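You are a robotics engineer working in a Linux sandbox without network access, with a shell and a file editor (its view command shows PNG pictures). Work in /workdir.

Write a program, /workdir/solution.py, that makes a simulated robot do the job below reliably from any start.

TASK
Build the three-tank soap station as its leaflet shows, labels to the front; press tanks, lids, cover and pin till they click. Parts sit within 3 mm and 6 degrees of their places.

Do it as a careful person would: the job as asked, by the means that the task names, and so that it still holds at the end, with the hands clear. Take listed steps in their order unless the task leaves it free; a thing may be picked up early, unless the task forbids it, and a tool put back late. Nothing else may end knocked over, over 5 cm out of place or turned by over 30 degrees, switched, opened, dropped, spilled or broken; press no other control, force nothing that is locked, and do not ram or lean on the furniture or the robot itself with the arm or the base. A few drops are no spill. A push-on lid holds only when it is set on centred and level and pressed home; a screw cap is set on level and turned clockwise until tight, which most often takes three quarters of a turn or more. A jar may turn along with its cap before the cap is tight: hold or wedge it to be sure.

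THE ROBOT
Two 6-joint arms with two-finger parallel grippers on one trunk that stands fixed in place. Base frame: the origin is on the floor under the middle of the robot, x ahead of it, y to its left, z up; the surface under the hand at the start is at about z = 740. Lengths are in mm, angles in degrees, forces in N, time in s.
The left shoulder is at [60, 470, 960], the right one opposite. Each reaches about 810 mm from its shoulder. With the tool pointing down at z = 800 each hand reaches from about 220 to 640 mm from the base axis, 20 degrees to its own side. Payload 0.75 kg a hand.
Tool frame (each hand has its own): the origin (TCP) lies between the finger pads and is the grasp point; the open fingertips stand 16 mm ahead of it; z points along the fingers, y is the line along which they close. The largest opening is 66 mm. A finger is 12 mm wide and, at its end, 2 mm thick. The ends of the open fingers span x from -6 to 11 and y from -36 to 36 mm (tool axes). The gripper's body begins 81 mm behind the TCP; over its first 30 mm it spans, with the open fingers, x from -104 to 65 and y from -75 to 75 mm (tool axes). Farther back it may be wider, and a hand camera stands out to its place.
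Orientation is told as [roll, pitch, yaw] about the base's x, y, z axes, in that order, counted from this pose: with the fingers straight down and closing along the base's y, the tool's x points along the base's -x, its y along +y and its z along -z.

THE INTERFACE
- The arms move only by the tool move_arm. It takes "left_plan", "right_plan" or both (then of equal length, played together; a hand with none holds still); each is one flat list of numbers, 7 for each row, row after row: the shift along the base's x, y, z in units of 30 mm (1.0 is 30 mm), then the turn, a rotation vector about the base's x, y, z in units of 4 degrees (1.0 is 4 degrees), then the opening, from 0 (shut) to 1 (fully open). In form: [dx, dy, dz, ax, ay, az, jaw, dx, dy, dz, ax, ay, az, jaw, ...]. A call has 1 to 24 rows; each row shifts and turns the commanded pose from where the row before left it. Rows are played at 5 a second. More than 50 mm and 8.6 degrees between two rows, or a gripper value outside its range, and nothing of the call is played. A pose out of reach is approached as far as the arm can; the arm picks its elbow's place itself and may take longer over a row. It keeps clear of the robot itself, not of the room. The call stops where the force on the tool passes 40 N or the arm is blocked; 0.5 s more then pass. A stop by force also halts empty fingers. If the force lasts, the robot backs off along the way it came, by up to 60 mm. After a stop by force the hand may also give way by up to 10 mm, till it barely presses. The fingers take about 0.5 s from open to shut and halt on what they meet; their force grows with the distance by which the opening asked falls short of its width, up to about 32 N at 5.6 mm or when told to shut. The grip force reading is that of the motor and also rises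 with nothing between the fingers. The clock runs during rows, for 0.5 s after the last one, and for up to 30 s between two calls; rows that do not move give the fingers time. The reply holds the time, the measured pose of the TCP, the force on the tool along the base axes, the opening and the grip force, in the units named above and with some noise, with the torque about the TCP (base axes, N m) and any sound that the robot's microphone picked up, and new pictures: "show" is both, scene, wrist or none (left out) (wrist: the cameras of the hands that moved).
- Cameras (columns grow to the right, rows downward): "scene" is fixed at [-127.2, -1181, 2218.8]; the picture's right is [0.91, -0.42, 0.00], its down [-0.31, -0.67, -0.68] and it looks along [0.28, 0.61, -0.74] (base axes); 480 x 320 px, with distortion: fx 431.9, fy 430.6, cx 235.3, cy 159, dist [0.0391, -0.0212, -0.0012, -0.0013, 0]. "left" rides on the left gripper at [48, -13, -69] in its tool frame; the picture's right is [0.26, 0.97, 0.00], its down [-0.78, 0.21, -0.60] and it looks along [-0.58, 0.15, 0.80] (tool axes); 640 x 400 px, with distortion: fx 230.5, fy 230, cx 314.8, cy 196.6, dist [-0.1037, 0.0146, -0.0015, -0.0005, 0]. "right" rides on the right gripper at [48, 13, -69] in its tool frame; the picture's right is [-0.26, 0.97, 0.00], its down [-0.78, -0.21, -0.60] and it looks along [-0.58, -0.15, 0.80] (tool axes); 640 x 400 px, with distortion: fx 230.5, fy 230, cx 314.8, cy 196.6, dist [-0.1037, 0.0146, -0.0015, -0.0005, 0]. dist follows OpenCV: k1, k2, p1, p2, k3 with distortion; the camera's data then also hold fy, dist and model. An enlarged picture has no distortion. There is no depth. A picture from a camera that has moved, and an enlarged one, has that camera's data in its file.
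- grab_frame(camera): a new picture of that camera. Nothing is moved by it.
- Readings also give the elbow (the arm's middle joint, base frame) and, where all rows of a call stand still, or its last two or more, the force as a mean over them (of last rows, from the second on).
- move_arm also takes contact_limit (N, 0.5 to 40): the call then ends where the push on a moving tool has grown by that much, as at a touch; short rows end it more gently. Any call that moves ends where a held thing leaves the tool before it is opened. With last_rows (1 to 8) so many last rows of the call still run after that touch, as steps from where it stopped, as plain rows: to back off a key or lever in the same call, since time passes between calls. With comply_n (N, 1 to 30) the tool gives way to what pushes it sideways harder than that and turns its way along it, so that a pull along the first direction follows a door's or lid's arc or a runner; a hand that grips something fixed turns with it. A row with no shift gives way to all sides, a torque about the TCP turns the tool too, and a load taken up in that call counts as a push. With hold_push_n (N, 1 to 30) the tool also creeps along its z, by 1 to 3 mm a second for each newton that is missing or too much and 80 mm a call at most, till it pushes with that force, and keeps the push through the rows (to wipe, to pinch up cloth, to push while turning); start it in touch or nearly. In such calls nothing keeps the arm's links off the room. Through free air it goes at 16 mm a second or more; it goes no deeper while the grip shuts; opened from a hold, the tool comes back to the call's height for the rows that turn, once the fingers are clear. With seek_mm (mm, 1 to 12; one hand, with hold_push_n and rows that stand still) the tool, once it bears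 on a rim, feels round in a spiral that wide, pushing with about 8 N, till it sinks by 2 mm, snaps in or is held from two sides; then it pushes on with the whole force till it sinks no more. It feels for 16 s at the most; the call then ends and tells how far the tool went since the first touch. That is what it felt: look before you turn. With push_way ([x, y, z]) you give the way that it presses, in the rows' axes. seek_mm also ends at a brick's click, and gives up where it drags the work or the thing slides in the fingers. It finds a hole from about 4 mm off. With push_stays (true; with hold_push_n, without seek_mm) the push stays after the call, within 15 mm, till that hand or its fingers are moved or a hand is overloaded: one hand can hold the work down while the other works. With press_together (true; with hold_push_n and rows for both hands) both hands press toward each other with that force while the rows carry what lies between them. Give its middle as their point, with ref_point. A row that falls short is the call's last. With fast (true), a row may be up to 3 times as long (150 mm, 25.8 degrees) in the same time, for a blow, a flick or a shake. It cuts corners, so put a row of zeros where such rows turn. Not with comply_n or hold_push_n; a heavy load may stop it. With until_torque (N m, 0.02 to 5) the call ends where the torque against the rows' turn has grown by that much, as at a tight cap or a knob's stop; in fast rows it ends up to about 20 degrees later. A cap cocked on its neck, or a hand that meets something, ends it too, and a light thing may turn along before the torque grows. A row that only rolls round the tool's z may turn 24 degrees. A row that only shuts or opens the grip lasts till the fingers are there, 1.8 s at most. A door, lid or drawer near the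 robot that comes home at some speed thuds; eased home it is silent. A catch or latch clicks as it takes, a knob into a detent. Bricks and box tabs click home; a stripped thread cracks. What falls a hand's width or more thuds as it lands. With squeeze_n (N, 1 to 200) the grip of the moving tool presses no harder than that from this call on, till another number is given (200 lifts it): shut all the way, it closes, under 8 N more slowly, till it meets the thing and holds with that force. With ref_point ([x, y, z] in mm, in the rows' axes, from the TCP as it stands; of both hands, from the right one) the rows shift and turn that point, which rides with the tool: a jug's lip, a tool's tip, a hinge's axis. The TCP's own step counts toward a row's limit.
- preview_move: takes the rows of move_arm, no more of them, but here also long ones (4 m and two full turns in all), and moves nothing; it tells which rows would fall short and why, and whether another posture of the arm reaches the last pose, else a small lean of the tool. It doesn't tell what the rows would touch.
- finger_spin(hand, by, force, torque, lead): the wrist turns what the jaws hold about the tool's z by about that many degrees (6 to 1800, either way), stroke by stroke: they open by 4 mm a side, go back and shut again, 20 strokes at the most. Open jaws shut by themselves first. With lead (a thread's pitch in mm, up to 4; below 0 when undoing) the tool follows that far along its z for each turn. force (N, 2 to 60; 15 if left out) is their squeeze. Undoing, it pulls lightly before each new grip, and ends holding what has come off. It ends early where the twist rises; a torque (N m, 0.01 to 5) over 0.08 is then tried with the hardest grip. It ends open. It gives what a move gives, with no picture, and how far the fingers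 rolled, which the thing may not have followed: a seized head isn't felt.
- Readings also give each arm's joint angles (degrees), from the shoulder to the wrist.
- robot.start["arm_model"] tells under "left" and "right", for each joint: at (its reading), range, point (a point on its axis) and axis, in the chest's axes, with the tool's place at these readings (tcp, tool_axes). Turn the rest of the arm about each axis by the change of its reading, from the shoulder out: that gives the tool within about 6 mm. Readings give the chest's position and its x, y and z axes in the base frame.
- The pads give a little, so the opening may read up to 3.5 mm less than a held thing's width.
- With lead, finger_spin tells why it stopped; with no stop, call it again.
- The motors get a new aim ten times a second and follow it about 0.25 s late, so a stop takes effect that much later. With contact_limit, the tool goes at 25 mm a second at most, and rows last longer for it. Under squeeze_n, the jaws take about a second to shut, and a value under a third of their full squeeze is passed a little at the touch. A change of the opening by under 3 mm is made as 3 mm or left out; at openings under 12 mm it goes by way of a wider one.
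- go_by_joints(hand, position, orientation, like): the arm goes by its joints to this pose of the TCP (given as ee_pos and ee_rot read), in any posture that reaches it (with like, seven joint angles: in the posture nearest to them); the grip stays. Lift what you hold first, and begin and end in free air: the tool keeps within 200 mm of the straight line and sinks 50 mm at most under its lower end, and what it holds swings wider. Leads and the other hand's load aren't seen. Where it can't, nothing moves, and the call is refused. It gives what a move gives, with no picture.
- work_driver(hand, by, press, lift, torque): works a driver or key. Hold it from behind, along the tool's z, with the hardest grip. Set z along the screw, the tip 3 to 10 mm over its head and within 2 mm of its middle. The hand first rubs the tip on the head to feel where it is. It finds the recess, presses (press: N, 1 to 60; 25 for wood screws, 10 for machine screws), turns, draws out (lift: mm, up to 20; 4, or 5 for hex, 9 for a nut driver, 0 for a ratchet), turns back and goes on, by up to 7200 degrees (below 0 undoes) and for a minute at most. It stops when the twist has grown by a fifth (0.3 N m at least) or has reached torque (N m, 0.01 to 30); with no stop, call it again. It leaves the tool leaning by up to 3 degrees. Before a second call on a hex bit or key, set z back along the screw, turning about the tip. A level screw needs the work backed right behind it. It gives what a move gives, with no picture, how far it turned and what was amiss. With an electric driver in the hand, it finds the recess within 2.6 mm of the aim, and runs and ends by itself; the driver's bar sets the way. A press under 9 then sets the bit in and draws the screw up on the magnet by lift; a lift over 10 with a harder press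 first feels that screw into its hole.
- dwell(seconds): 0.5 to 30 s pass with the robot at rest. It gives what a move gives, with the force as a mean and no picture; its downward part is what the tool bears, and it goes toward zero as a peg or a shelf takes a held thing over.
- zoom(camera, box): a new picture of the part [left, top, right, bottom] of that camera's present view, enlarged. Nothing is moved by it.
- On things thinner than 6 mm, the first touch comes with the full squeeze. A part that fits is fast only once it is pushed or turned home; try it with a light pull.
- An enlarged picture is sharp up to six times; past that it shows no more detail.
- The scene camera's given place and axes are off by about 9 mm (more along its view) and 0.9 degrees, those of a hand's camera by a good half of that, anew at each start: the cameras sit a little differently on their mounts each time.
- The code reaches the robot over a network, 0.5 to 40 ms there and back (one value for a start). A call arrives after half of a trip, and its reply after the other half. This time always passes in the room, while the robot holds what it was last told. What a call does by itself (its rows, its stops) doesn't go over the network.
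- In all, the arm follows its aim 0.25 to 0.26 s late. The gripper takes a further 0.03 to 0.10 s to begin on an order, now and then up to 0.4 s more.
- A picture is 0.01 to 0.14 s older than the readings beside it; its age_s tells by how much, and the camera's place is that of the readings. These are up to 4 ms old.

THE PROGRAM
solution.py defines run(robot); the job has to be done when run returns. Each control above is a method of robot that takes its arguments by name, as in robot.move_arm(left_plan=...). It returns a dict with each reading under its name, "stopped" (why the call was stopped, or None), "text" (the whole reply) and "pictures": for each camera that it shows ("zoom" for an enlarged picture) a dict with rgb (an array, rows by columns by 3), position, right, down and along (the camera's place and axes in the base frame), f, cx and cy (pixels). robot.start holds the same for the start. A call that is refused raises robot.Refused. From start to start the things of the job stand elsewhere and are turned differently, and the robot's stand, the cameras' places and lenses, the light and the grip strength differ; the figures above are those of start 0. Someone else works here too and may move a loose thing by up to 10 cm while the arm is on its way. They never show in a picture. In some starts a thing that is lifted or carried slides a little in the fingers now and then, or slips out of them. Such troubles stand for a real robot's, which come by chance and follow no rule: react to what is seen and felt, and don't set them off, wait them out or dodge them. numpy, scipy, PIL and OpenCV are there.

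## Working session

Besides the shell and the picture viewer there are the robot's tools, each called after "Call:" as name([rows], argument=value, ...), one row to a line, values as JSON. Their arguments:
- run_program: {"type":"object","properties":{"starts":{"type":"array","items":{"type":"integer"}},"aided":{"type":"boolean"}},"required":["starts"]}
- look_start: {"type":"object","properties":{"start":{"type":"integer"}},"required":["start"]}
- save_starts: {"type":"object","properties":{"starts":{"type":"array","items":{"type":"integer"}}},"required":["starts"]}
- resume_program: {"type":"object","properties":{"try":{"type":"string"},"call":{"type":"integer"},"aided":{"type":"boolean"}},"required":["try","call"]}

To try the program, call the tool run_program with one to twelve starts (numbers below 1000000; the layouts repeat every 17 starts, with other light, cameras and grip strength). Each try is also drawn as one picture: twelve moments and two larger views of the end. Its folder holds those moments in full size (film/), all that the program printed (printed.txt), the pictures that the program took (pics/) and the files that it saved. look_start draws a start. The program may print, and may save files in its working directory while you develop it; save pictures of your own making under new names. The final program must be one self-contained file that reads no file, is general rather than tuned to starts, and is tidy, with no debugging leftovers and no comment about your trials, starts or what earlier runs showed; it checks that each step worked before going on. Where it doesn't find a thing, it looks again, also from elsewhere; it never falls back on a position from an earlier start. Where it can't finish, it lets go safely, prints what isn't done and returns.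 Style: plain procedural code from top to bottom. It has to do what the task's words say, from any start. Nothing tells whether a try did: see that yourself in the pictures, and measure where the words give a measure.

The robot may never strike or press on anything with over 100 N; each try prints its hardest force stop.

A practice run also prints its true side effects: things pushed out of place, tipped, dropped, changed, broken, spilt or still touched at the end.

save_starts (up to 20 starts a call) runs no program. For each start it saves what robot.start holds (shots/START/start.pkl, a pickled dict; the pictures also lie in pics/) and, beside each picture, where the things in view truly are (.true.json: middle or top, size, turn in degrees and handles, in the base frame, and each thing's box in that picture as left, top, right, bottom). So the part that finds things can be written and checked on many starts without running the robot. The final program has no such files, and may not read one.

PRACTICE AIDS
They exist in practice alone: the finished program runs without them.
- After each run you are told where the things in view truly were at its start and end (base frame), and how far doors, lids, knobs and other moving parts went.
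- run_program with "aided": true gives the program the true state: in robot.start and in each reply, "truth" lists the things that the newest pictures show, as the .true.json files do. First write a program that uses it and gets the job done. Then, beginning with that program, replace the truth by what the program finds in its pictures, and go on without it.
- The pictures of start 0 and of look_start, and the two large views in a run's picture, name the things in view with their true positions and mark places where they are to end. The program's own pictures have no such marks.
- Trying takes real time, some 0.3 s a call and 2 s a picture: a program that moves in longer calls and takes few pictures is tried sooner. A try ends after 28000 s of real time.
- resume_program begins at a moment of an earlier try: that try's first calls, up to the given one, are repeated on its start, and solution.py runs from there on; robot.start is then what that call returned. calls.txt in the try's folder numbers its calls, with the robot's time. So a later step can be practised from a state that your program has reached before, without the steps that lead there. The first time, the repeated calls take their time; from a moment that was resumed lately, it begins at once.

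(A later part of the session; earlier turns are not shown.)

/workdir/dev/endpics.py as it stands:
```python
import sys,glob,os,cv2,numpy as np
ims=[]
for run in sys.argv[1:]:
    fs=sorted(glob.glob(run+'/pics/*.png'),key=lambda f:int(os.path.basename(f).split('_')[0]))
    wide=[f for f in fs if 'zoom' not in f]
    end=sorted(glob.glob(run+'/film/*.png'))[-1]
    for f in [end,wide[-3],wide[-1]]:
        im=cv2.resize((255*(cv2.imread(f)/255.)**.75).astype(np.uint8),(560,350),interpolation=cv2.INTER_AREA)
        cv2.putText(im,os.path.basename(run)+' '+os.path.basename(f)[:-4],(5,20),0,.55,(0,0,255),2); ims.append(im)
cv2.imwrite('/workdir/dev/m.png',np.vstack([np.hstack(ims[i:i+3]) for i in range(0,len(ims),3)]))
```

View /workdir/dev/m.png

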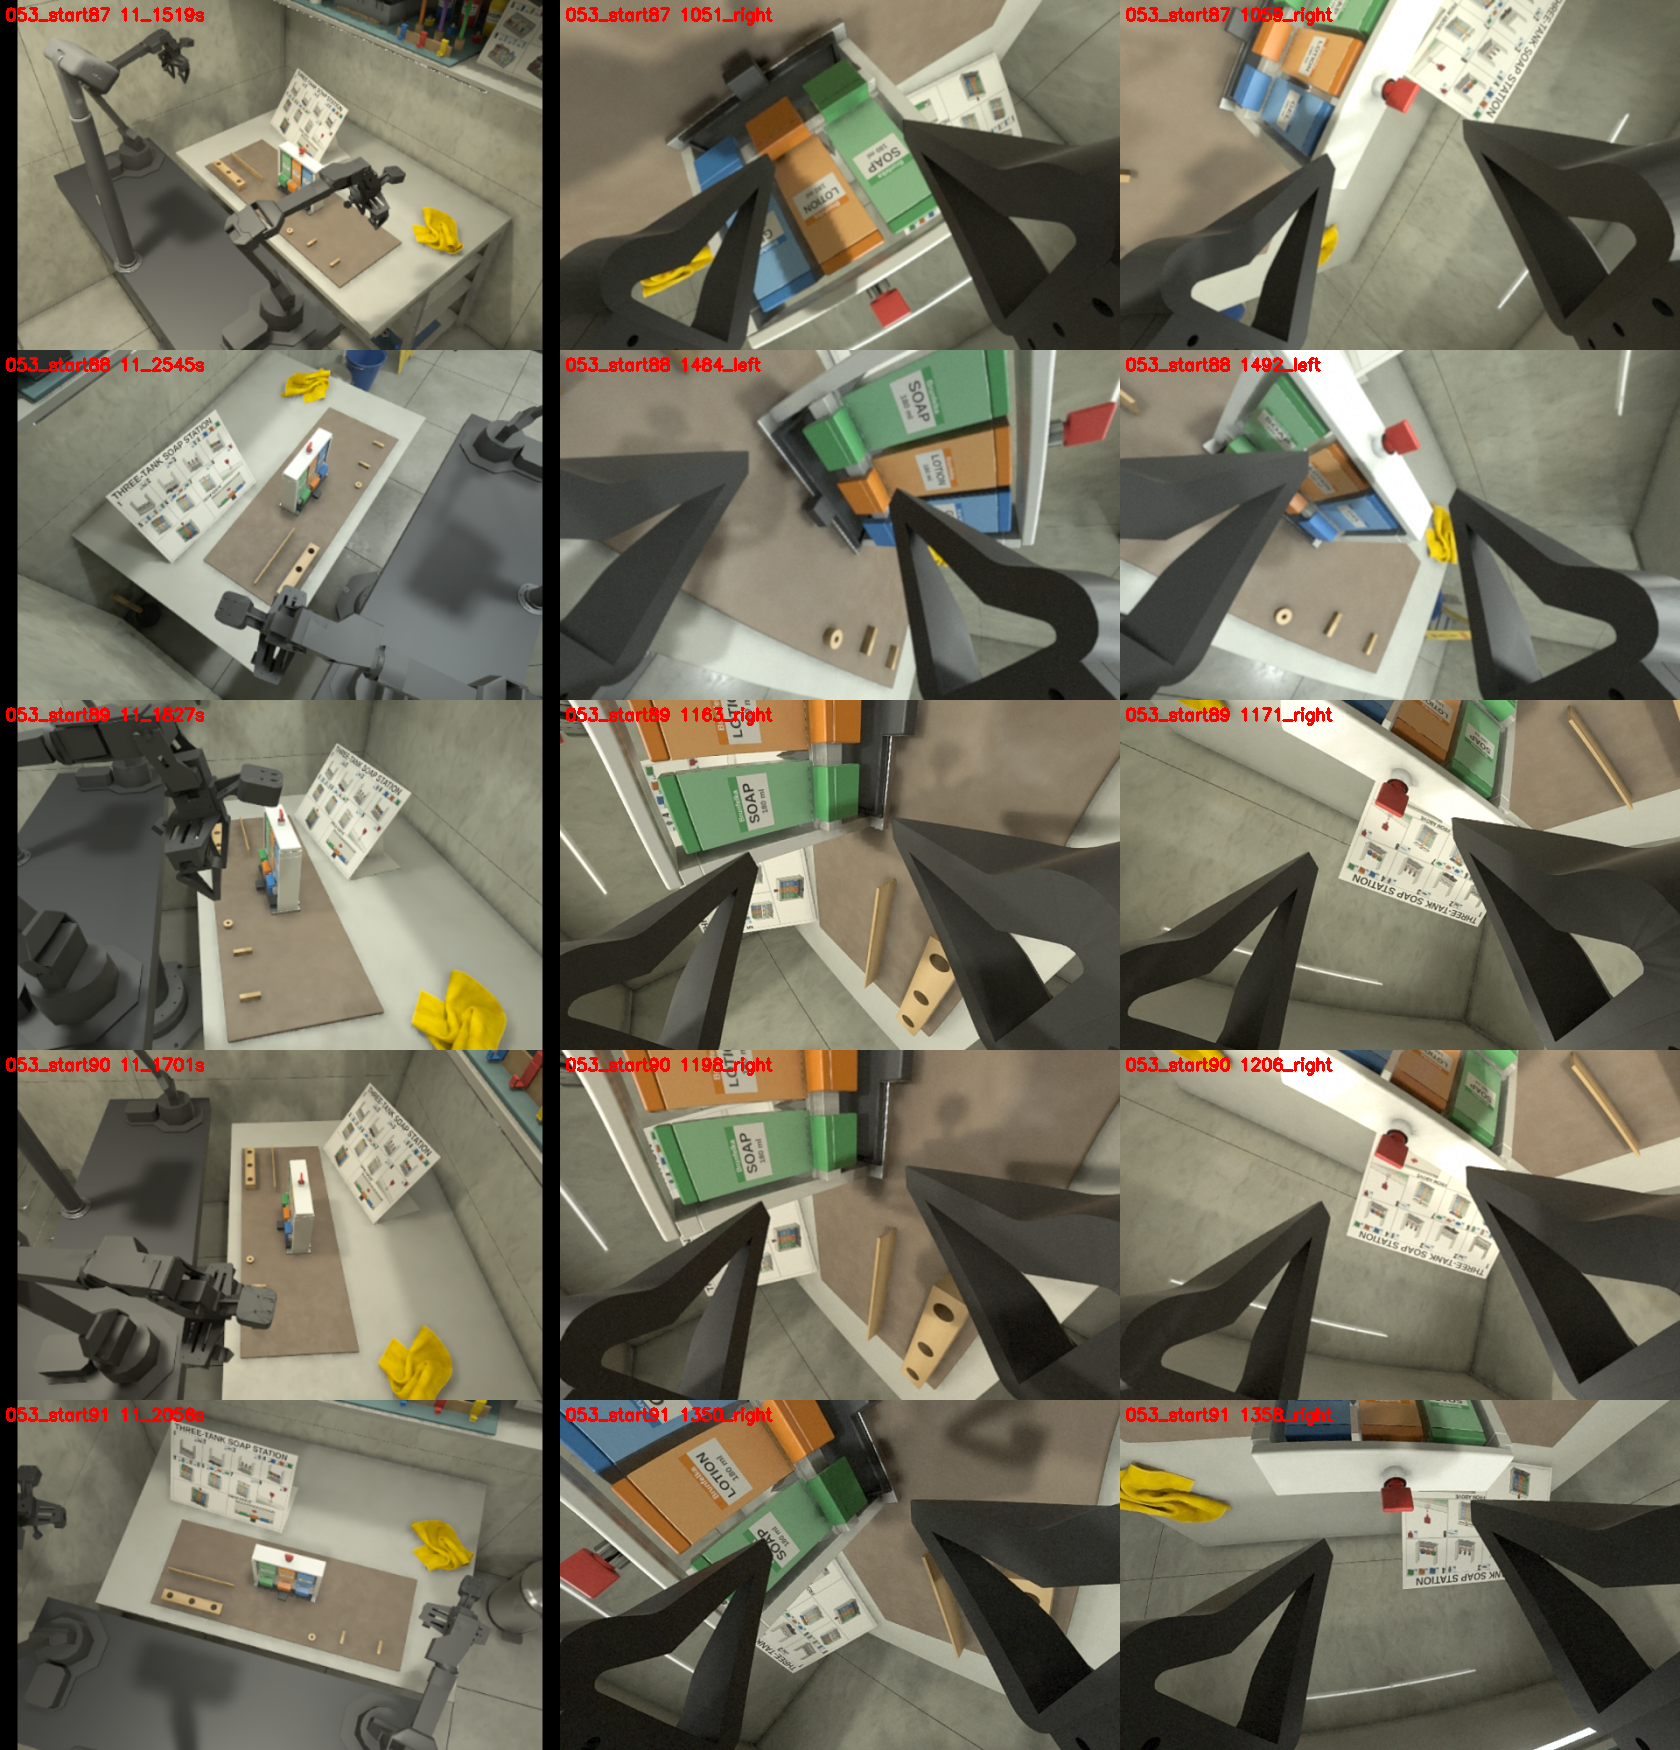

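```bash
cd /workdir && python3 dev/endpics.py runs/054_start9[2-6]; for r in runs/053_start* runs/054_start*; do echo $r $(grep -c -i "snap" $r/calls.txt) ; done; head -5 runs/054_start95/calls.txt; ls runs/054_start95/film
```

```text
runs/053_start87 0
runs/053_start88 0
runs/053_start89 0
runs/053_start90 0
runs/053_start91 0
runs/054_start92 0
runs/054_start93 0
runs/054_start94 0
runs/054_start95 0
runs/054_start96 0
1 2.5 s go_by_joints
2 4.9 s go_by_joints
3 8.1 s move_arm
4 9.4 s move_arm
5 9.4 s grab_frame
00_0s.png
01_45s.png
02_102s.png
03_185s.png
04_295s.png
05_410s.png
06_638s.png
07_883s.png
08_1105s.png
09_1296s.png
10_1595s.png
11_1808s.png
```

View /workdir/dev/m.png

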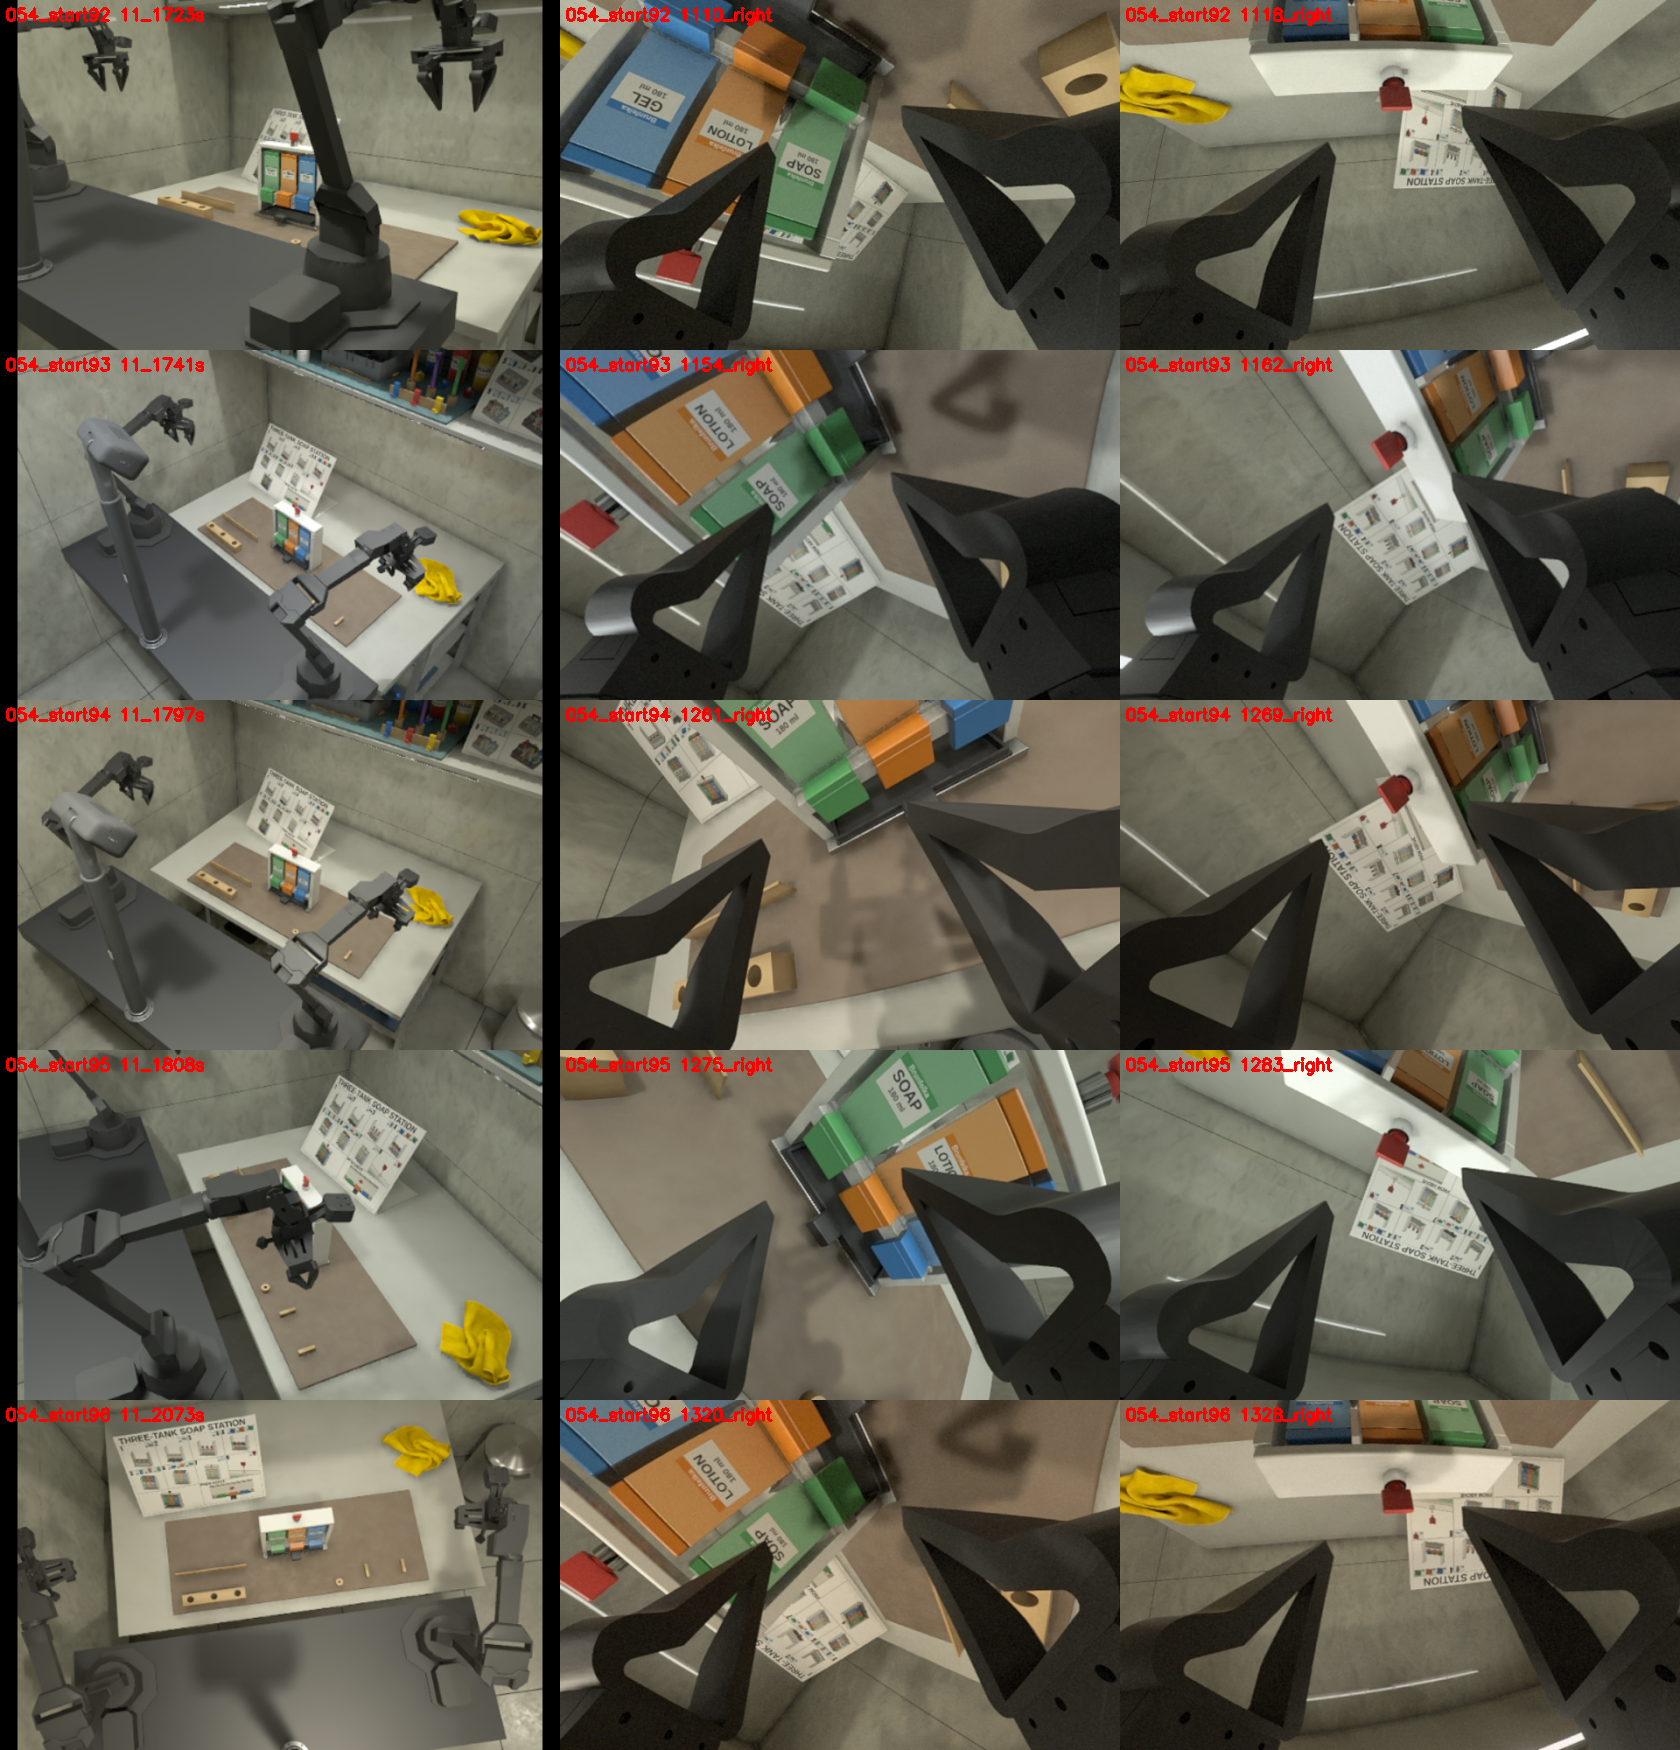

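Call:
run_program(starts=[97,98,99,100,101,102,103])

```text
start 97: the program ran to its end; ended at 1638 s after 1047 calls; force stops 1, the hardest at 40 N; side effects: none; picture: runs/055_start97/film.png
truly, at the start (base frame, mm): drip pan middle [558.0, 110.0, 758.0], turned 74.0 degrees; pump unit middle [345.0, 205.0, 778.0], turned -90.0 degrees; green push plate middle [405.0, -126.0, 768.0], turned -178.0 degrees; pump unit middle [379.0, 145.0, 776.0], turned 166.0 degrees; orange push plate middle [433.0, 210.0, 772.0], turned -90.0 degrees; pump unit middle [418.0, 67.0, 776.0], turned 131.0 degrees; blue push plate middle [477.0, 321.0, 750.0], turned -17.0 degrees; soap tank middle [608.0, -551.0, 773.0], turned -38.0 degrees; soap lid middle [475.0, -430.0, 758.0], turned -90.0 degrees; lotion tank middle [590.0, -340.0, 799.0], turned -90.0 degrees; lotion lid middle [523.0, -513.0, 758.0], turned 34.0 degrees; gel tank middle [590.0, -430.0, 799.0], turned -90.0 degrees; gel lid middle [509.0, -311.0, 758.0], turned 99.0 degrees; top cover middle [365.0, -430.0, 772.0], turned -90.0 degrees; lock pin middle [298.0, -265.0, 749.0], turned 112.0 degrees; tank stand middle [495.0, -150.0, 850.0], turned -90.0 degrees
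truly, at the end (base frame, mm): drip pan middle [480.0, -149.0, 768.0], turned -90.0 degrees; green push plate middle [464.0, -89.0, 818.0], turned -90.0 degrees; orange push plate middle [464.0, -150.0, 818.0], turned -90.0 degrees; blue push plate middle [464.0, -210.0, 818.0], turned -90.0 degrees; soap tank middle [501.0, -90.0, 881.0], turned -90.0 degrees; soap lid middle [501.0, -90.0, 933.0], turned -90.0 degrees; lotion tank middle [501.0, -150.0, 881.0], turned -90.0 degrees; lotion lid middle [501.0, -150.0, 933.0], turned -90.0 degrees; gel tank middle [501.0, -210.0, 881.0], turned -90.0 degrees; gel lid middle [501.0, -210.0, 933.0], turned 90.0 degrees; top cover middle [501.0, -150.0, 956.0], turned 90.0 degrees; lock pin middle [501.0, -150.0, 981.0], turned 90.0 degrees
the green push plate is not where it seemed to be
the right arm stopped: stopped in row 2 (right hand): the force on the tool passed its limit at 40 N (the readings are from after the stop); the commanded pose is now the measured one
The soap station is built.

start 98: the program ran to its end; ended at 1557 s after 1048 calls; force stops 1, the hardest at 41 N; side effects: none; picture: runs/055_start98/film.png
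truly, at the start (base frame, mm): drip pan middle [508.0, 290.0, 758.0], turned -90.0 degrees; pump unit middle [295.0, 355.0, 778.0], turned -90.0 degrees; green push plate middle [460.0, 156.0, 768.0], turned -37.0 degrees; pump unit middle [332.0, 286.0, 776.0], turned 91.0 degrees; orange push plate middle [432.0, 335.0, 768.0], turned 95.0 degrees; pump unit middle [295.0, 205.0, 778.0], turned -90.0 degrees; blue push plate middle [415.0, 220.0, 768.0], turned 109.0 degrees; soap tank middle [552.0, -404.0, 773.0], turned -141.0 degrees; soap lid middle [409.0, -313.0, 758.0], turned 156.0 degrees; lotion tank middle [540.0, -190.0, 799.0], turned -90.0 degrees; lotion lid middle [462.0, -390.0, 758.0], turned 105.0 degrees; gel tank middle [540.0, -280.0, 799.0], turned -90.0 degrees; gel lid middle [433.0, -164.0, 758.0], turned -10.0 degrees; top cover middle [315.0, -280.0, 772.0], turned -90.0 degrees; lock pin middle [346.0, 180.0, 756.0], turned -46.0 degrees; tank stand middle [445.0, 0.0, 850.0], turned -90.0 degrees
truly, at the end (base frame, mm): drip pan middle [432.0, -1.0, 768.0], turned -90.0 degrees; green push plate middle [416.0, 61.0, 818.0], turned -90.0 degrees; orange push plate middle [416.0, 1.0, 818.0], turned -90.0 degrees; soap tank middle [453.0, 60.0, 881.0], turned -90.0 degrees; soap lid middle [453.0, 60.0, 933.0], turned 90.0 degrees; lotion tank middle [453.0, 0.0, 881.0], turned -90.0 degrees; lotion lid middle [453.0, 0.0, 933.0], turned -90.0 degrees; gel tank middle [452.0, -60.0, 881.0], turned -90.0 degrees; gel lid middle [452.0, -60.0, 933.0], turned 90.0 degrees; top cover middle [453.0, 0.0, 956.0], turned 90.0 degrees; lock pin middle [453.0, 0.0, 981.0], turned 90.0 degrees
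the green push plate has not gone in
the right arm stopped: stopped in row 2 (right hand): the force on the tool passed its limit at 41 N (the readings are from after the stop); the commanded pose is now the measured one
The soap station is built.

start 99: the program ran to its end; ended at 1987 s after 1288 calls; force stops 1, the hardest at 41 N; side effects: none; picture: runs/055_start99/film.png
truly, at the start (base frame, mm): drip pan middle [559.0, 240.0, 758.0], turned -90.0 degrees; pump unit middle [384.0, 281.0, 776.0], turned -169.0 degrees; green push plate middle [445.0, 99.0, 770.0], turned 112.0 degrees; pump unit middle [345.0, 230.0, 778.0], turned -90.0 degrees; orange push plate middle [433.0, 310.0, 772.0], turned -90.0 degrees; pump unit middle [408.0, 172.0, 776.0], turned -47.0 degrees; blue push plate middle [433.0, 230.0, 772.0], turned -90.0 degrees; soap tank middle [598.0, -463.0, 773.0], turned 71.0 degrees; soap lid middle [475.0, -330.0, 758.0], turned -90.0 degrees; lotion tank middle [590.0, -240.0, 799.0], turned -90.0 degrees; lotion lid middle [484.0, -415.0, 758.0], turned -33.0 degrees; gel tank middle [590.0, -330.0, 799.0], turned -90.0 degrees; gel lid middle [403.0, -116.0, 758.0], turned 80.0 degrees; top cover middle [365.0, -330.0, 772.0], turned -90.0 degrees; lock pin middle [357.0, 61.0, 756.0], turned 68.0 degrees; tank stand middle [495.0, -50.0, 850.0], turned -90.0 degrees
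truly, at the end (base frame, mm): drip pan middle [480.0, -46.0, 768.0], turned -90.0 degrees; green push plate middle [463.0, 13.0, 818.0], turned -90.0 degrees; orange push plate middle [463.0, -47.0, 818.0], turned -90.0 degrees; blue push plate middle [463.0, -107.0, 818.0], turned -90.0 degrees; soap tank middle [501.0, 12.0, 881.0], turned -91.0 degrees; soap lid middle [501.0, 12.0, 933.0], turned -91.0 degrees; lotion tank middle [500.0, -48.0, 881.0], turned -90.0 degrees; lotion lid middle [500.0, -48.0, 933.0], turned -90.0 degrees; gel tank middle [500.0, -108.0, 881.0], turned -90.0 degrees; gel lid middle [500.0, -108.0, 933.0], turned 90.0 degrees; top cover middle [500.0, -48.0, 956.0], turned 90.0 degrees; lock pin middle [500.0, -47.0, 981.0], turned 90.0 degrees
no free way for the right arm
the right arm stopped: stopped in row 2 (right hand): the force on the tool passed its limit at 41 N (the readings are from after the stop); the commanded pose is now the measured one
The soap station is built.

start 100: the program ran to its end; ended at 1805 s after 1206 calls; force stops 2, the hardest at 40 N; side effects: none; picture: runs/055_start100/film.png
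truly, at the start (base frame, mm): drip pan middle [609.0, 190.0, 758.0], turned -90.0 degrees; pump unit middle [444.0, 225.0, 763.0], turned -40.0 degrees; green push plate middle [453.0, -21.0, 768.0], turned 105.0 degrees; pump unit middle [395.0, 180.0, 778.0], turned -90.0 degrees; orange push plate middle [483.0, 260.0, 772.0], turned -90.0 degrees; pump unit middle [395.0, 105.0, 778.0], turned -90.0 degrees; blue push plate middle [414.0, 339.0, 763.0], turned 122.0 degrees; soap tank middle [640.0, -470.0, 799.0], turned -90.0 degrees; soap lid middle [525.0, -380.0, 758.0], turned -90.0 degrees; lotion tank middle [640.0, -290.0, 799.0], turned -90.0 degrees; lotion lid middle [568.0, -458.0, 758.0], turned -168.0 degrees; gel tank middle [640.0, -380.0, 799.0], turned -90.0 degrees; gel lid middle [480.0, -247.0, 758.0], turned -2.0 degrees; top cover middle [415.0, -380.0, 772.0], turned -90.0 degrees; lock pin middle [410.0, -137.0, 756.0], turned 129.0 degrees; tank stand middle [545.0, -100.0, 850.0], turned -90.0 degrees
truly, at the end (base frame, mm): drip pan middle [530.0, -99.0, 768.0], turned -90.0 degrees; pump unit middle [551.0, -100.0, 822.0], turned -8.0 degrees; green push plate middle [513.0, -41.0, 818.0], turned -90.0 degrees; pump unit middle [550.0, -40.0, 822.0], turned -131.0 degrees; orange push plate middle [513.0, -101.0, 818.0], turned -90.0 degrees; pump unit middle [551.0, -160.0, 822.0], turned 171.0 degrees; blue push plate middle [513.0, -161.0, 818.0], turned -90.0 degrees; soap tank middle [551.0, -40.0, 881.0], turned -90.0 degrees; soap lid middle [551.0, -40.0, 933.0], turned -90.0 degrees; lotion tank middle [550.0, -100.0, 881.0], turned -90.0 degrees; lotion lid middle [550.0, -100.0, 933.0], turned -90.0 degrees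; gel tank middle [550.0, -160.0, 881.0], turned -90.0 degrees; gel lid middle [550.0, -160.0, 933.0], turned 90.0 degrees; top cover middle [550.0, -100.0, 956.0], turned -90.0 degrees; lock pin middle [551.0, -100.0, 981.0], turned 90.0 degrees
the gel pump is not seen in the hand
something has been moved
this grip does not bring the soap tank to its seat
this grip does not bring the soap tank to its seat
the right arm stopped: stopped in row 2 (right hand): the force on the tool passed its limit at 40 N (the readings are from after the stop); the commanded pose is now the measured one
the right arm stopped: stopped in row 2 (right hand): the force on the tool passed its limit at 40 N (the readings are from after the stop); the commanded pose is now the measured one
The soap station is built.

start 101: the program ran to its end; ended at 1528 s after 1051 calls; force stops 1, the hardest at 40 N; side effects: none; picture: runs/055_start101/film.png
truly, at the start (base frame, mm): drip pan middle [559.0, 240.0, 758.0], turned -90.0 degrees; pump unit middle [382.0, 295.0, 776.0], turned 163.0 degrees; green push plate middle [437.0, 108.0, 771.0], turned 89.0 degrees; pump unit middle [345.0, 230.0, 778.0], turned -90.0 degrees; orange push plate middle [433.0, 310.0, 772.0], turned -90.0 degrees; pump unit middle [382.0, 362.0, 776.0], turned 16.0 degrees; blue push plate middle [678.0, 178.0, 750.0], turned -80.0 degrees; soap tank middle [590.0, -420.0, 799.0], turned -90.0 degrees; soap lid middle [475.0, -330.0, 758.0], turned -90.0 degrees; lotion tank middle [590.0, -240.0, 799.0], turned -90.0 degrees; lotion lid middle [485.0, -425.0, 758.0], turned -70.0 degrees; gel tank middle [590.0, -330.0, 799.0], turned -90.0 degrees; gel lid middle [516.0,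 -232.0, 758.0], turned 8.0 degrees; top cover middle [365.0, -330.0, 772.0], turned -90.0 degrees; lock pin middle [292.0, -241.0, 746.0], turned 178.0 degrees; tank stand middle [495.0, -50.0, 850.0], turned -90.0 degrees
truly, at the end (base frame, mm): drip pan middle [480.0, -49.0, 768.0], turned -90.0 degrees; green push plate middle [463.0, 11.0, 818.0], turned -90.0 degrees; orange push plate middle [463.0, -49.0, 818.0], turned -90.0 degrees; blue push plate middle [463.0, -109.0, 818.0], turned -90.0 degrees; soap tank middle [500.0, 11.0, 881.0], turned -90.0 degrees; soap lid middle [500.0, 11.0, 933.0], turned -90.0 degrees; lotion tank middle [500.0, -49.0, 881.0], turned -90.0 degrees; lotion lid middle [500.0, -49.0, 933.0], turned 90.0 degrees; gel tank middle [500.0, -109.0, 881.0], turned -90.0 degrees; gel lid middle [500.0, -109.0, 933.0], turned 90.0 degrees; top cover middle [500.0, -49.0, 956.0], turned 90.0 degrees; lock pin middle [500.0, -50.0, 981.0], turned 89.0 degrees
the right arm stopped: stopped in row 2 (right hand): the force on the tool passed its limit at 40 N (the readings are from after the stop); the commanded pose is now the measured one
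The soap station is built.

start 102: the program ran to its end; ended at 1640 s after 1065 calls; force stops 0; side effects: none; picture: runs/055_start102/film.png
truly, at the start (base frame, mm): drip pan middle [532.0, 196.0, 758.0], turned -83.0 degrees; pump unit middle [295.0, 305.0, 778.0], turned -90.0 degrees; green push plate middle [383.0, 103.0, 771.0], turned 71.0 degrees; pump unit middle [343.0, 286.0, 776.0], turned -89.0 degrees; orange push plate middle [383.0, 310.0, 772.0], turned -90.0 degrees; pump unit middle [329.0, 155.0, 776.0], turned -94.0 degrees; blue push plate middle [418.0, 220.0, 768.0], turned 157.0 degrees; soap tank middle [530.0, -469.0, 774.0], turned 152.0 degrees; soap lid middle [425.0, -330.0, 758.0], turned -90.0 degrees; lotion tank middle [540.0, -240.0, 799.0], turned -90.0 degrees; lotion lid middle [408.0, -415.0, 758.0], turned 35.0 degrees; gel tank middle [540.0, -330.0, 799.0], turned -90.0 degrees; gel lid middle [340.0, -178.0, 758.0], turned 74.0 degrees; top cover middle [315.0, -330.0, 772.0], turned -90.0 degrees; lock pin middle [399.0, -226.0, 756.0], turned 41.0 degrees; tank stand middle [445.0, -50.0, 850.0], turned -90.0 degrees
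truly, at the end (base frame, mm): drip pan middle [430.0, -50.0, 768.0], turned -90.0 degrees; pump unit middle [451.0, -49.0, 822.0], turned 54.0 degrees; green push plate middle [414.0, 10.0, 818.0], turned -90.0 degrees; pump unit middle [451.0, -109.0, 822.0], turned -27.0 degrees; orange push plate middle [414.0, -49.0, 818.0], turned -90.0 degrees; pump unit middle [451.0, 11.0, 822.0], turned -121.0 degrees; blue push plate middle [414.0, -110.0, 818.0], turned -90.0 degrees; soap tank middle [451.0, 10.0, 881.0], turned -90.0 degrees; soap lid middle [451.0, 10.0, 933.0], turned -90.0 degrees; lotion tank middle [451.0, -50.0, 881.0], turned -90.0 degrees; lotion lid middle [451.0, -50.0, 933.0], turned -90.0 degrees; gel tank middle [451.0, -110.0, 881.0], turned -90.0 degrees; gel lid middle [451.0, -110.0, 933.0], turned 90.0 degrees; top cover middle [451.0, -50.0, 956.0], turned 90.0 degrees; lock pin middle [451.0, -50.0, 981.0], turned 90.0 degrees
something has been moved
the green push plate does not lie as it did
The soap station is built.

start 103: the program ran to its end; ended at 1754 s after 1185 calls; force stops 0; side effects: none; picture: runs/055_start103/film.png
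truly, at the start (base frame, mm): drip pan middle [559.0, 240.0, 758.0], turned -90.0 degrees; pump unit middle [401.0, 326.0, 776.0], turned -14.0 degrees; green push plate middle [416.0, 68.0, 768.0], turned -16.0 degrees; pump unit middle [345.0, 230.0, 778.0], turned -90.0 degrees; orange push plate middle [469.0, 291.0, 768.0], turned 148.0 degrees; pump unit middle [380.0, 143.0, 776.0], turned 62.0 degrees; blue push plate middle [461.0, 204.0, 768.0], turned 77.0 degrees; soap tank middle [590.0, -420.0, 799.0], turned -90.0 degrees; soap lid middle [475.0, -330.0, 758.0], turned -90.0 degrees; lotion tank middle [590.0, -240.0, 799.0], turned -90.0 degrees; lotion lid middle [475.0, -420.0, 758.0], turned -90.0 degrees; gel tank middle [590.0, -330.0, 799.0], turned -90.0 degrees; gel lid middle [519.0, -224.0, 758.0], turned 39.0 degrees; top cover middle [365.0, -330.0, 772.0], turned -90.0 degrees; lock pin middle [296.0, -366.0, 748.0], turned 30.0 degrees; tank stand middle [495.0, -50.0, 850.0], turned -90.0 degrees
truly, at the end (base frame, mm): drip pan middle [480.0, -49.0, 768.0], turned -90.0 degrees; green push plate middle [464.0, 10.0, 818.0], turned -90.0 degrees; orange push plate middle [464.0, -49.0, 818.0], turned -90.0 degrees; blue push plate middle [464.0, -110.0, 818.0], turned -90.0 degrees; soap tank middle [500.0, 10.0, 881.0], turned -91.0 degrees; soap lid middle [500.0, 10.0, 933.0], turned -91.0 degrees; lotion tank middle [501.0, -50.0, 881.0], turned -90.0 degrees; lotion lid middle [501.0, -50.0, 933.0], turned -89.0 degrees; gel tank middle [501.0, -110.0, 881.0], turned -90.0 degrees; gel lid middle [501.0, -110.0, 933.0], turned 90.0 degrees; top cover middle [501.0, -50.0, 956.0], turned 90.0 degrees; lock pin middle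 [501.0, -50.0, 981.0], turned 91.0 degrees
the green push plate is not seen in the hand
the fingers missed the blue push plate
the blue push plate is not where it seemed to be
The soap station is built.
```

```bash
cd /workdir && cmp solution.py dev/solution_final_d.py && ls runs | tail -7
```

```text
055_start100
055_start101
055_start102
055_start103
055_start97
055_start98
055_start99
```

```bash
cd /workdir && cmp solution.py dev/solution_final_d.py && python3 dev/endpics.py runs/055_start9[789] runs/055_start100 && cp dev/m.png dev/m1.png && python3 dev/endpics.py runs/055_start10[123] && ls runs/055_start98/pics | sort -n | grep png | tail -16
```

```text
1042_left.png
1043_zoom.png
1061_left.png
1062_zoom.png
1066_left.png
1076_left.png
1091_left.png
1092_zoom.png
1094_left.png
1095_zoom.png
1098_left.png
1099_zoom.png
1102_left.png
1103_zoom.png
1106_left.png
1107_zoom.png
```

View /workdir/dev/m1.png

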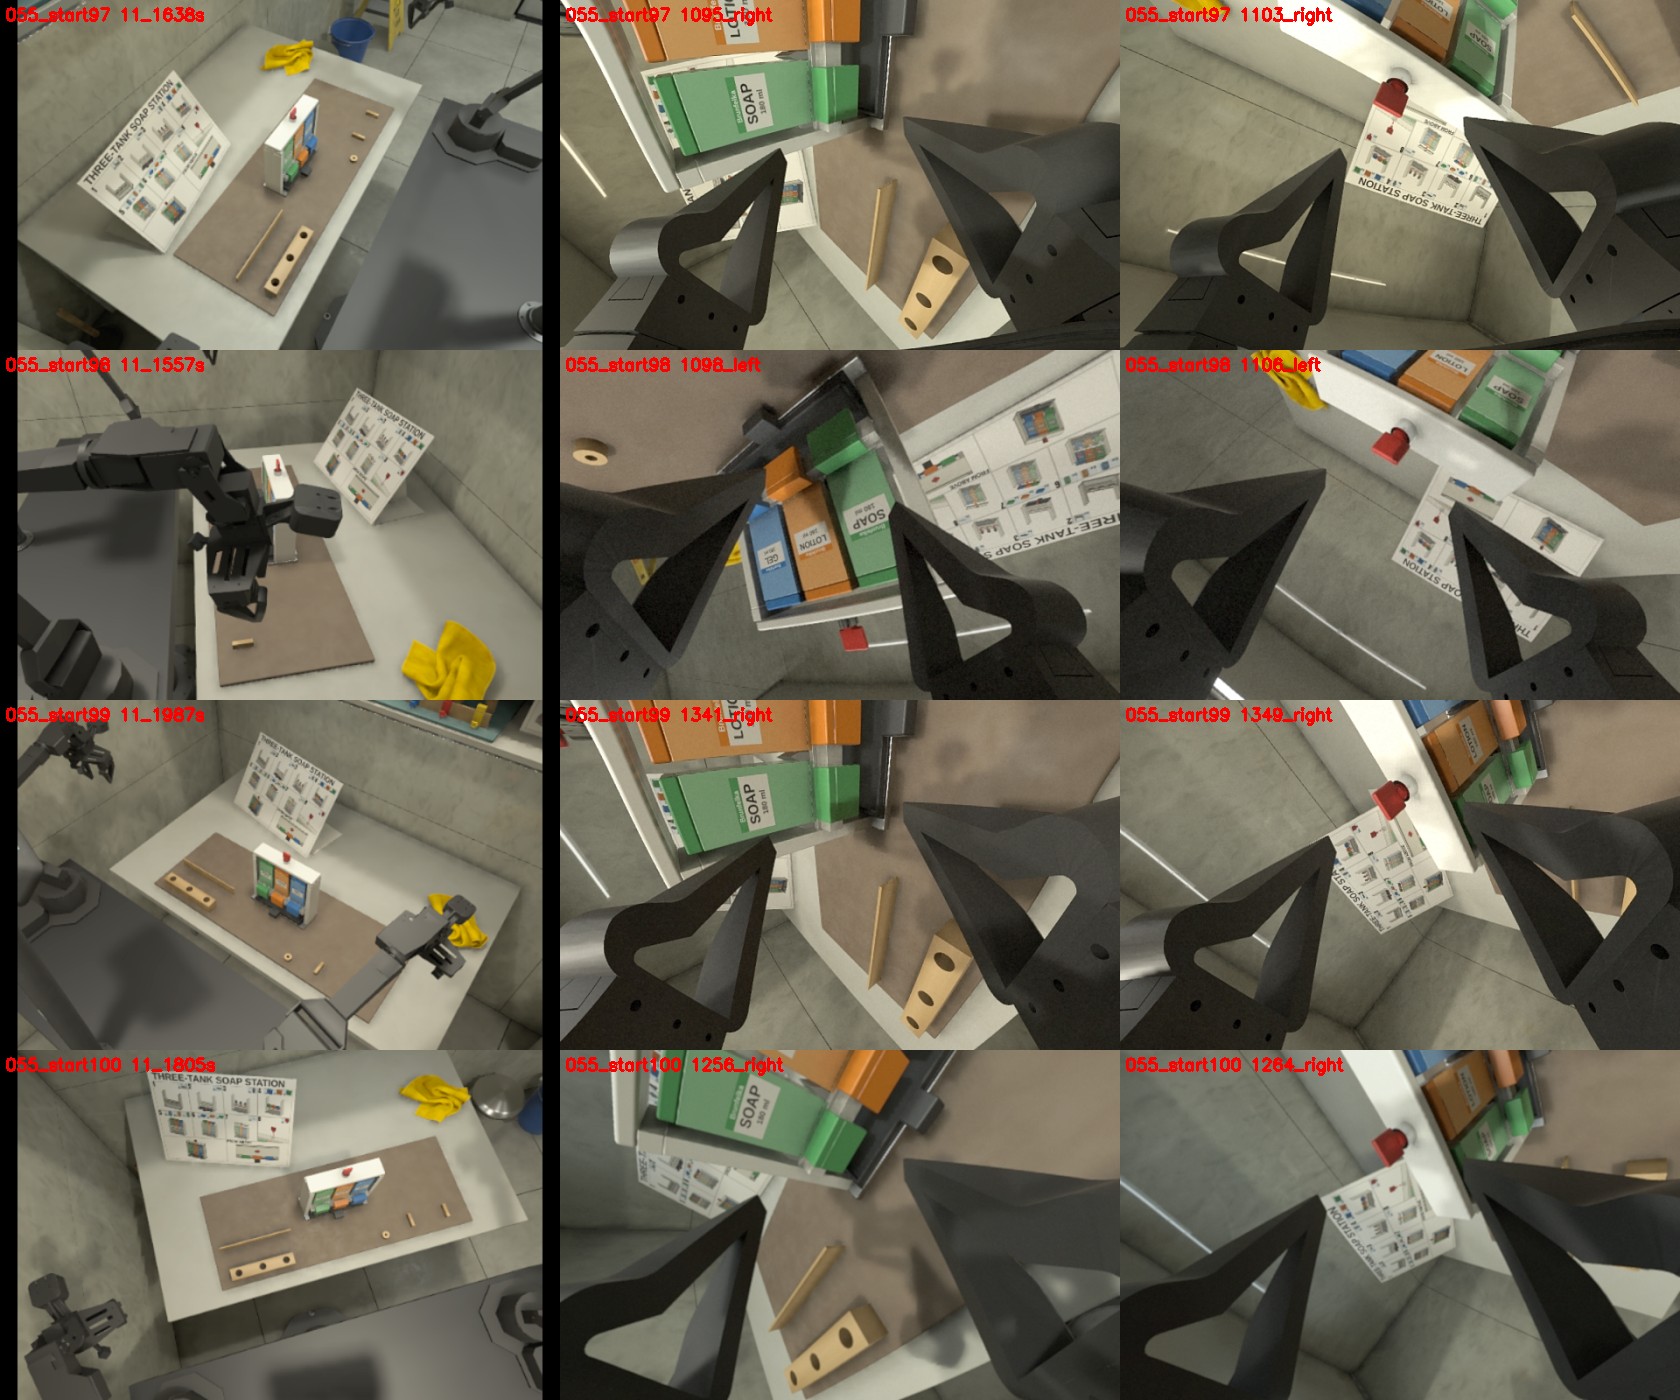

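View /workdir/dev/m.png

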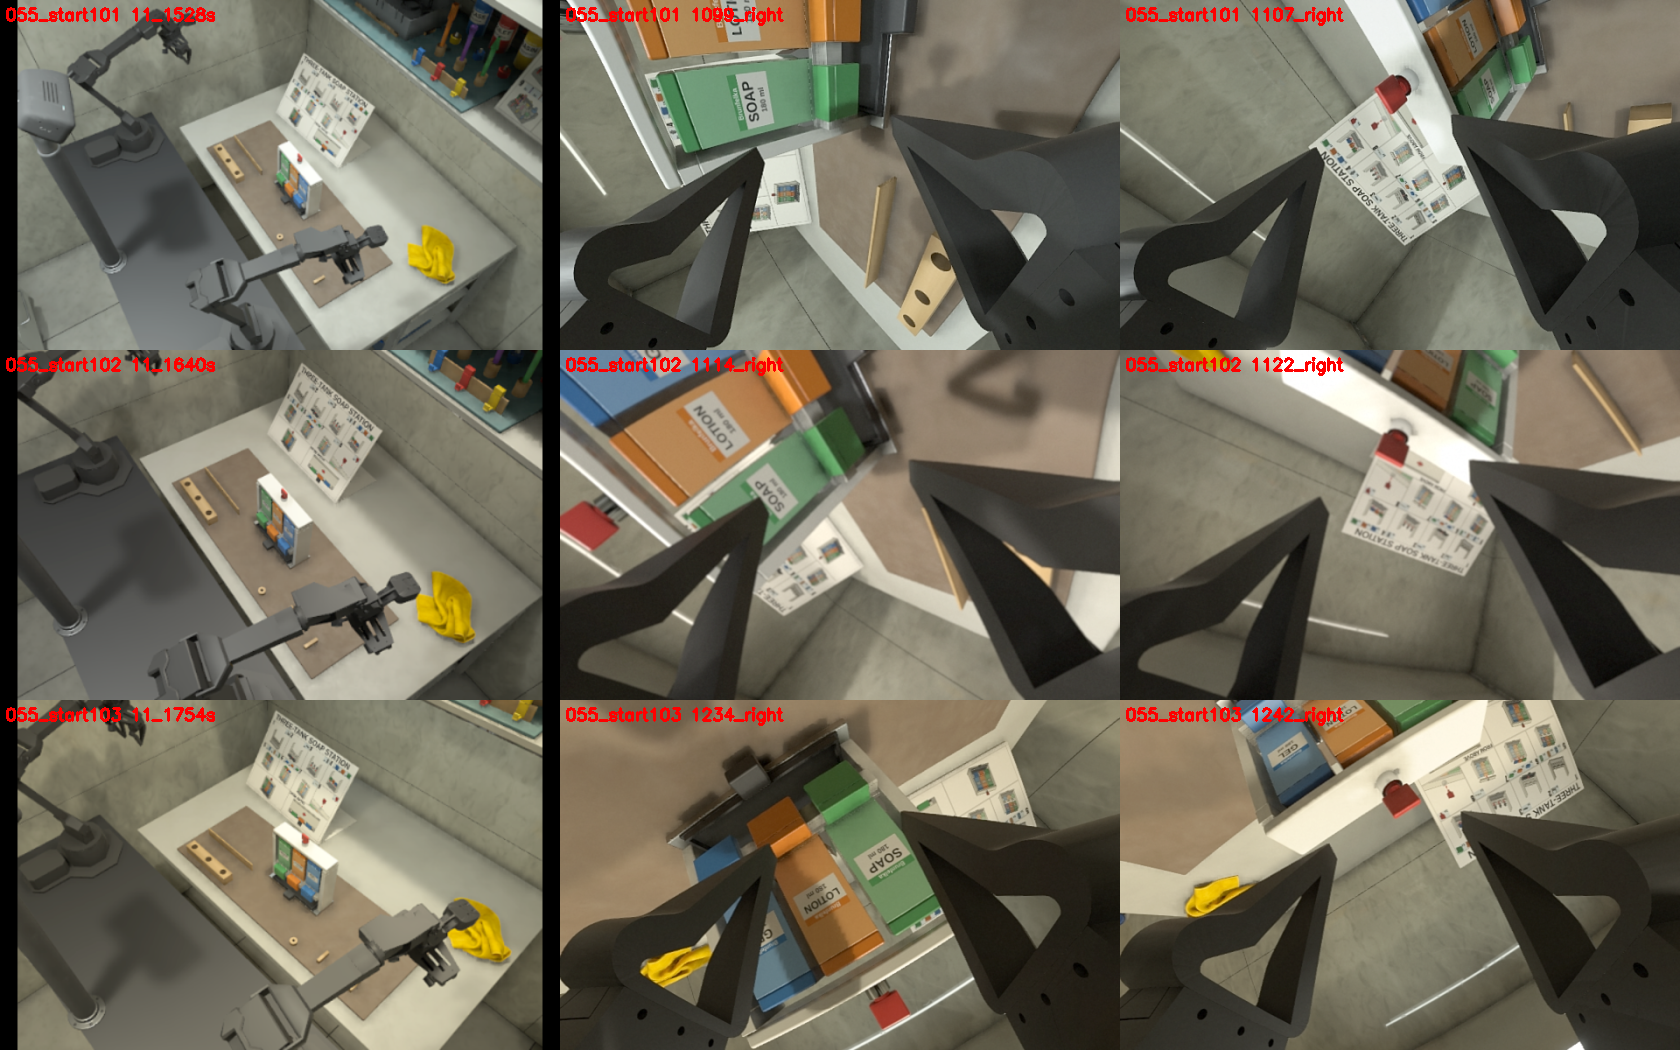

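```bash
cd /workdir && python3 - <<'E'
import cv2,numpy as np
ims=[]
for f in ['1091_left','1092_zoom','1102_left','1103_zoom']:
    im=cv2.imread(f'runs/055_start98/pics/{f}.png'); im=(255*(im/255.)**.7).astype(np.uint8)
    s=min(760/im.shape[1],480/im.shape[0]); im=cv2.resize(im,None,fx=s,fy=s); c=np.zeros((480,760,3),np.uint8); c[:im.shape[0],:im.shape[1]]=im[:480,:760]
    cv2.putText(c,f,(5,20),0,.6,(0,0,255),2); ims.append(c)
cv2.imwrite('dev/m.png',np.vstack([np.hstack(ims[:2]),np.hstack(ims[2:])]))
E
for r in runs/053_start* runs/054_start* runs/055_start*; do echo "$r slips $(grep -c 'left the tool\|slipped' $r/printed.txt) force $(grep -c 'passed its limit' $r/printed.txt) missed $(grep -c 'fingers missed' $r/printed.txt) knocked $(grep -c knocked $r/printed.txt) reseat $(grep -c 'not sit in\|not gone in' $r/printed.txt) same $(cmp -s $r/solution.py solution.py && echo y)"; done
python3 dev/lint.py; grep -n "open(\|pickle\|note(\|truth\|checkpoint" solution.py; grep -n -i "#.*\(start [0-9]\|trial\|earlier run\)" solution.py; wc -l solution.py
```

```text
runs/053_start87 slips 0 force 0 missed 0 knocked 0 reseat 0 same y
runs/053_start88 slips 2 force 0 missed 0 knocked 0 reseat 0 same y
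runs/053_start89 slips 0 force 0 missed 0 knocked 0 reseat 0 same y
runs/053_start90 slips 0 force 0 missed 0 knocked 0 reseat 0 same y
runs/053_start91 slips 1 force 0 missed 0 knocked 0 reseat 1 same y
runs/054_start92 slips 0 force 0 missed 0 knocked 0 reseat 0 same y
runs/054_start93 slips 2 force 1 missed 0 knocked 0 reseat 0 same y
runs/054_start94 slips 0 force 1 missed 0 knocked 0 reseat 1 same y
runs/054_start95 slips 0 force 1 missed 0 knocked 0 reseat 0 same y
runs/054_start96 slips 2 force 2 missed 1 knocked 0 reseat 0 same y
runs/055_start100 slips 0 force 2 missed 0 knocked 0 reseat 0 same y
runs/055_start101 slips 0 force 1 missed 0 knocked 0 reseat 0 same y
runs/055_start102 slips 0 force 0 missed 0 knocked 0 reseat 0 same y
runs/055_start103 slips 0 force 0 missed 1 knocked 0 reseat 0 same y
runs/055_start97 slips 0 force 1 missed 0 knocked 0 reseat 0 same y
runs/055_start98 slips 0 force 1 missed 0 knocked 0 reseat 1 same y
runs/055_start99 slips 0 force 1 missed 0 knocked 0 reseat 0 same y
2607 solution.py
```

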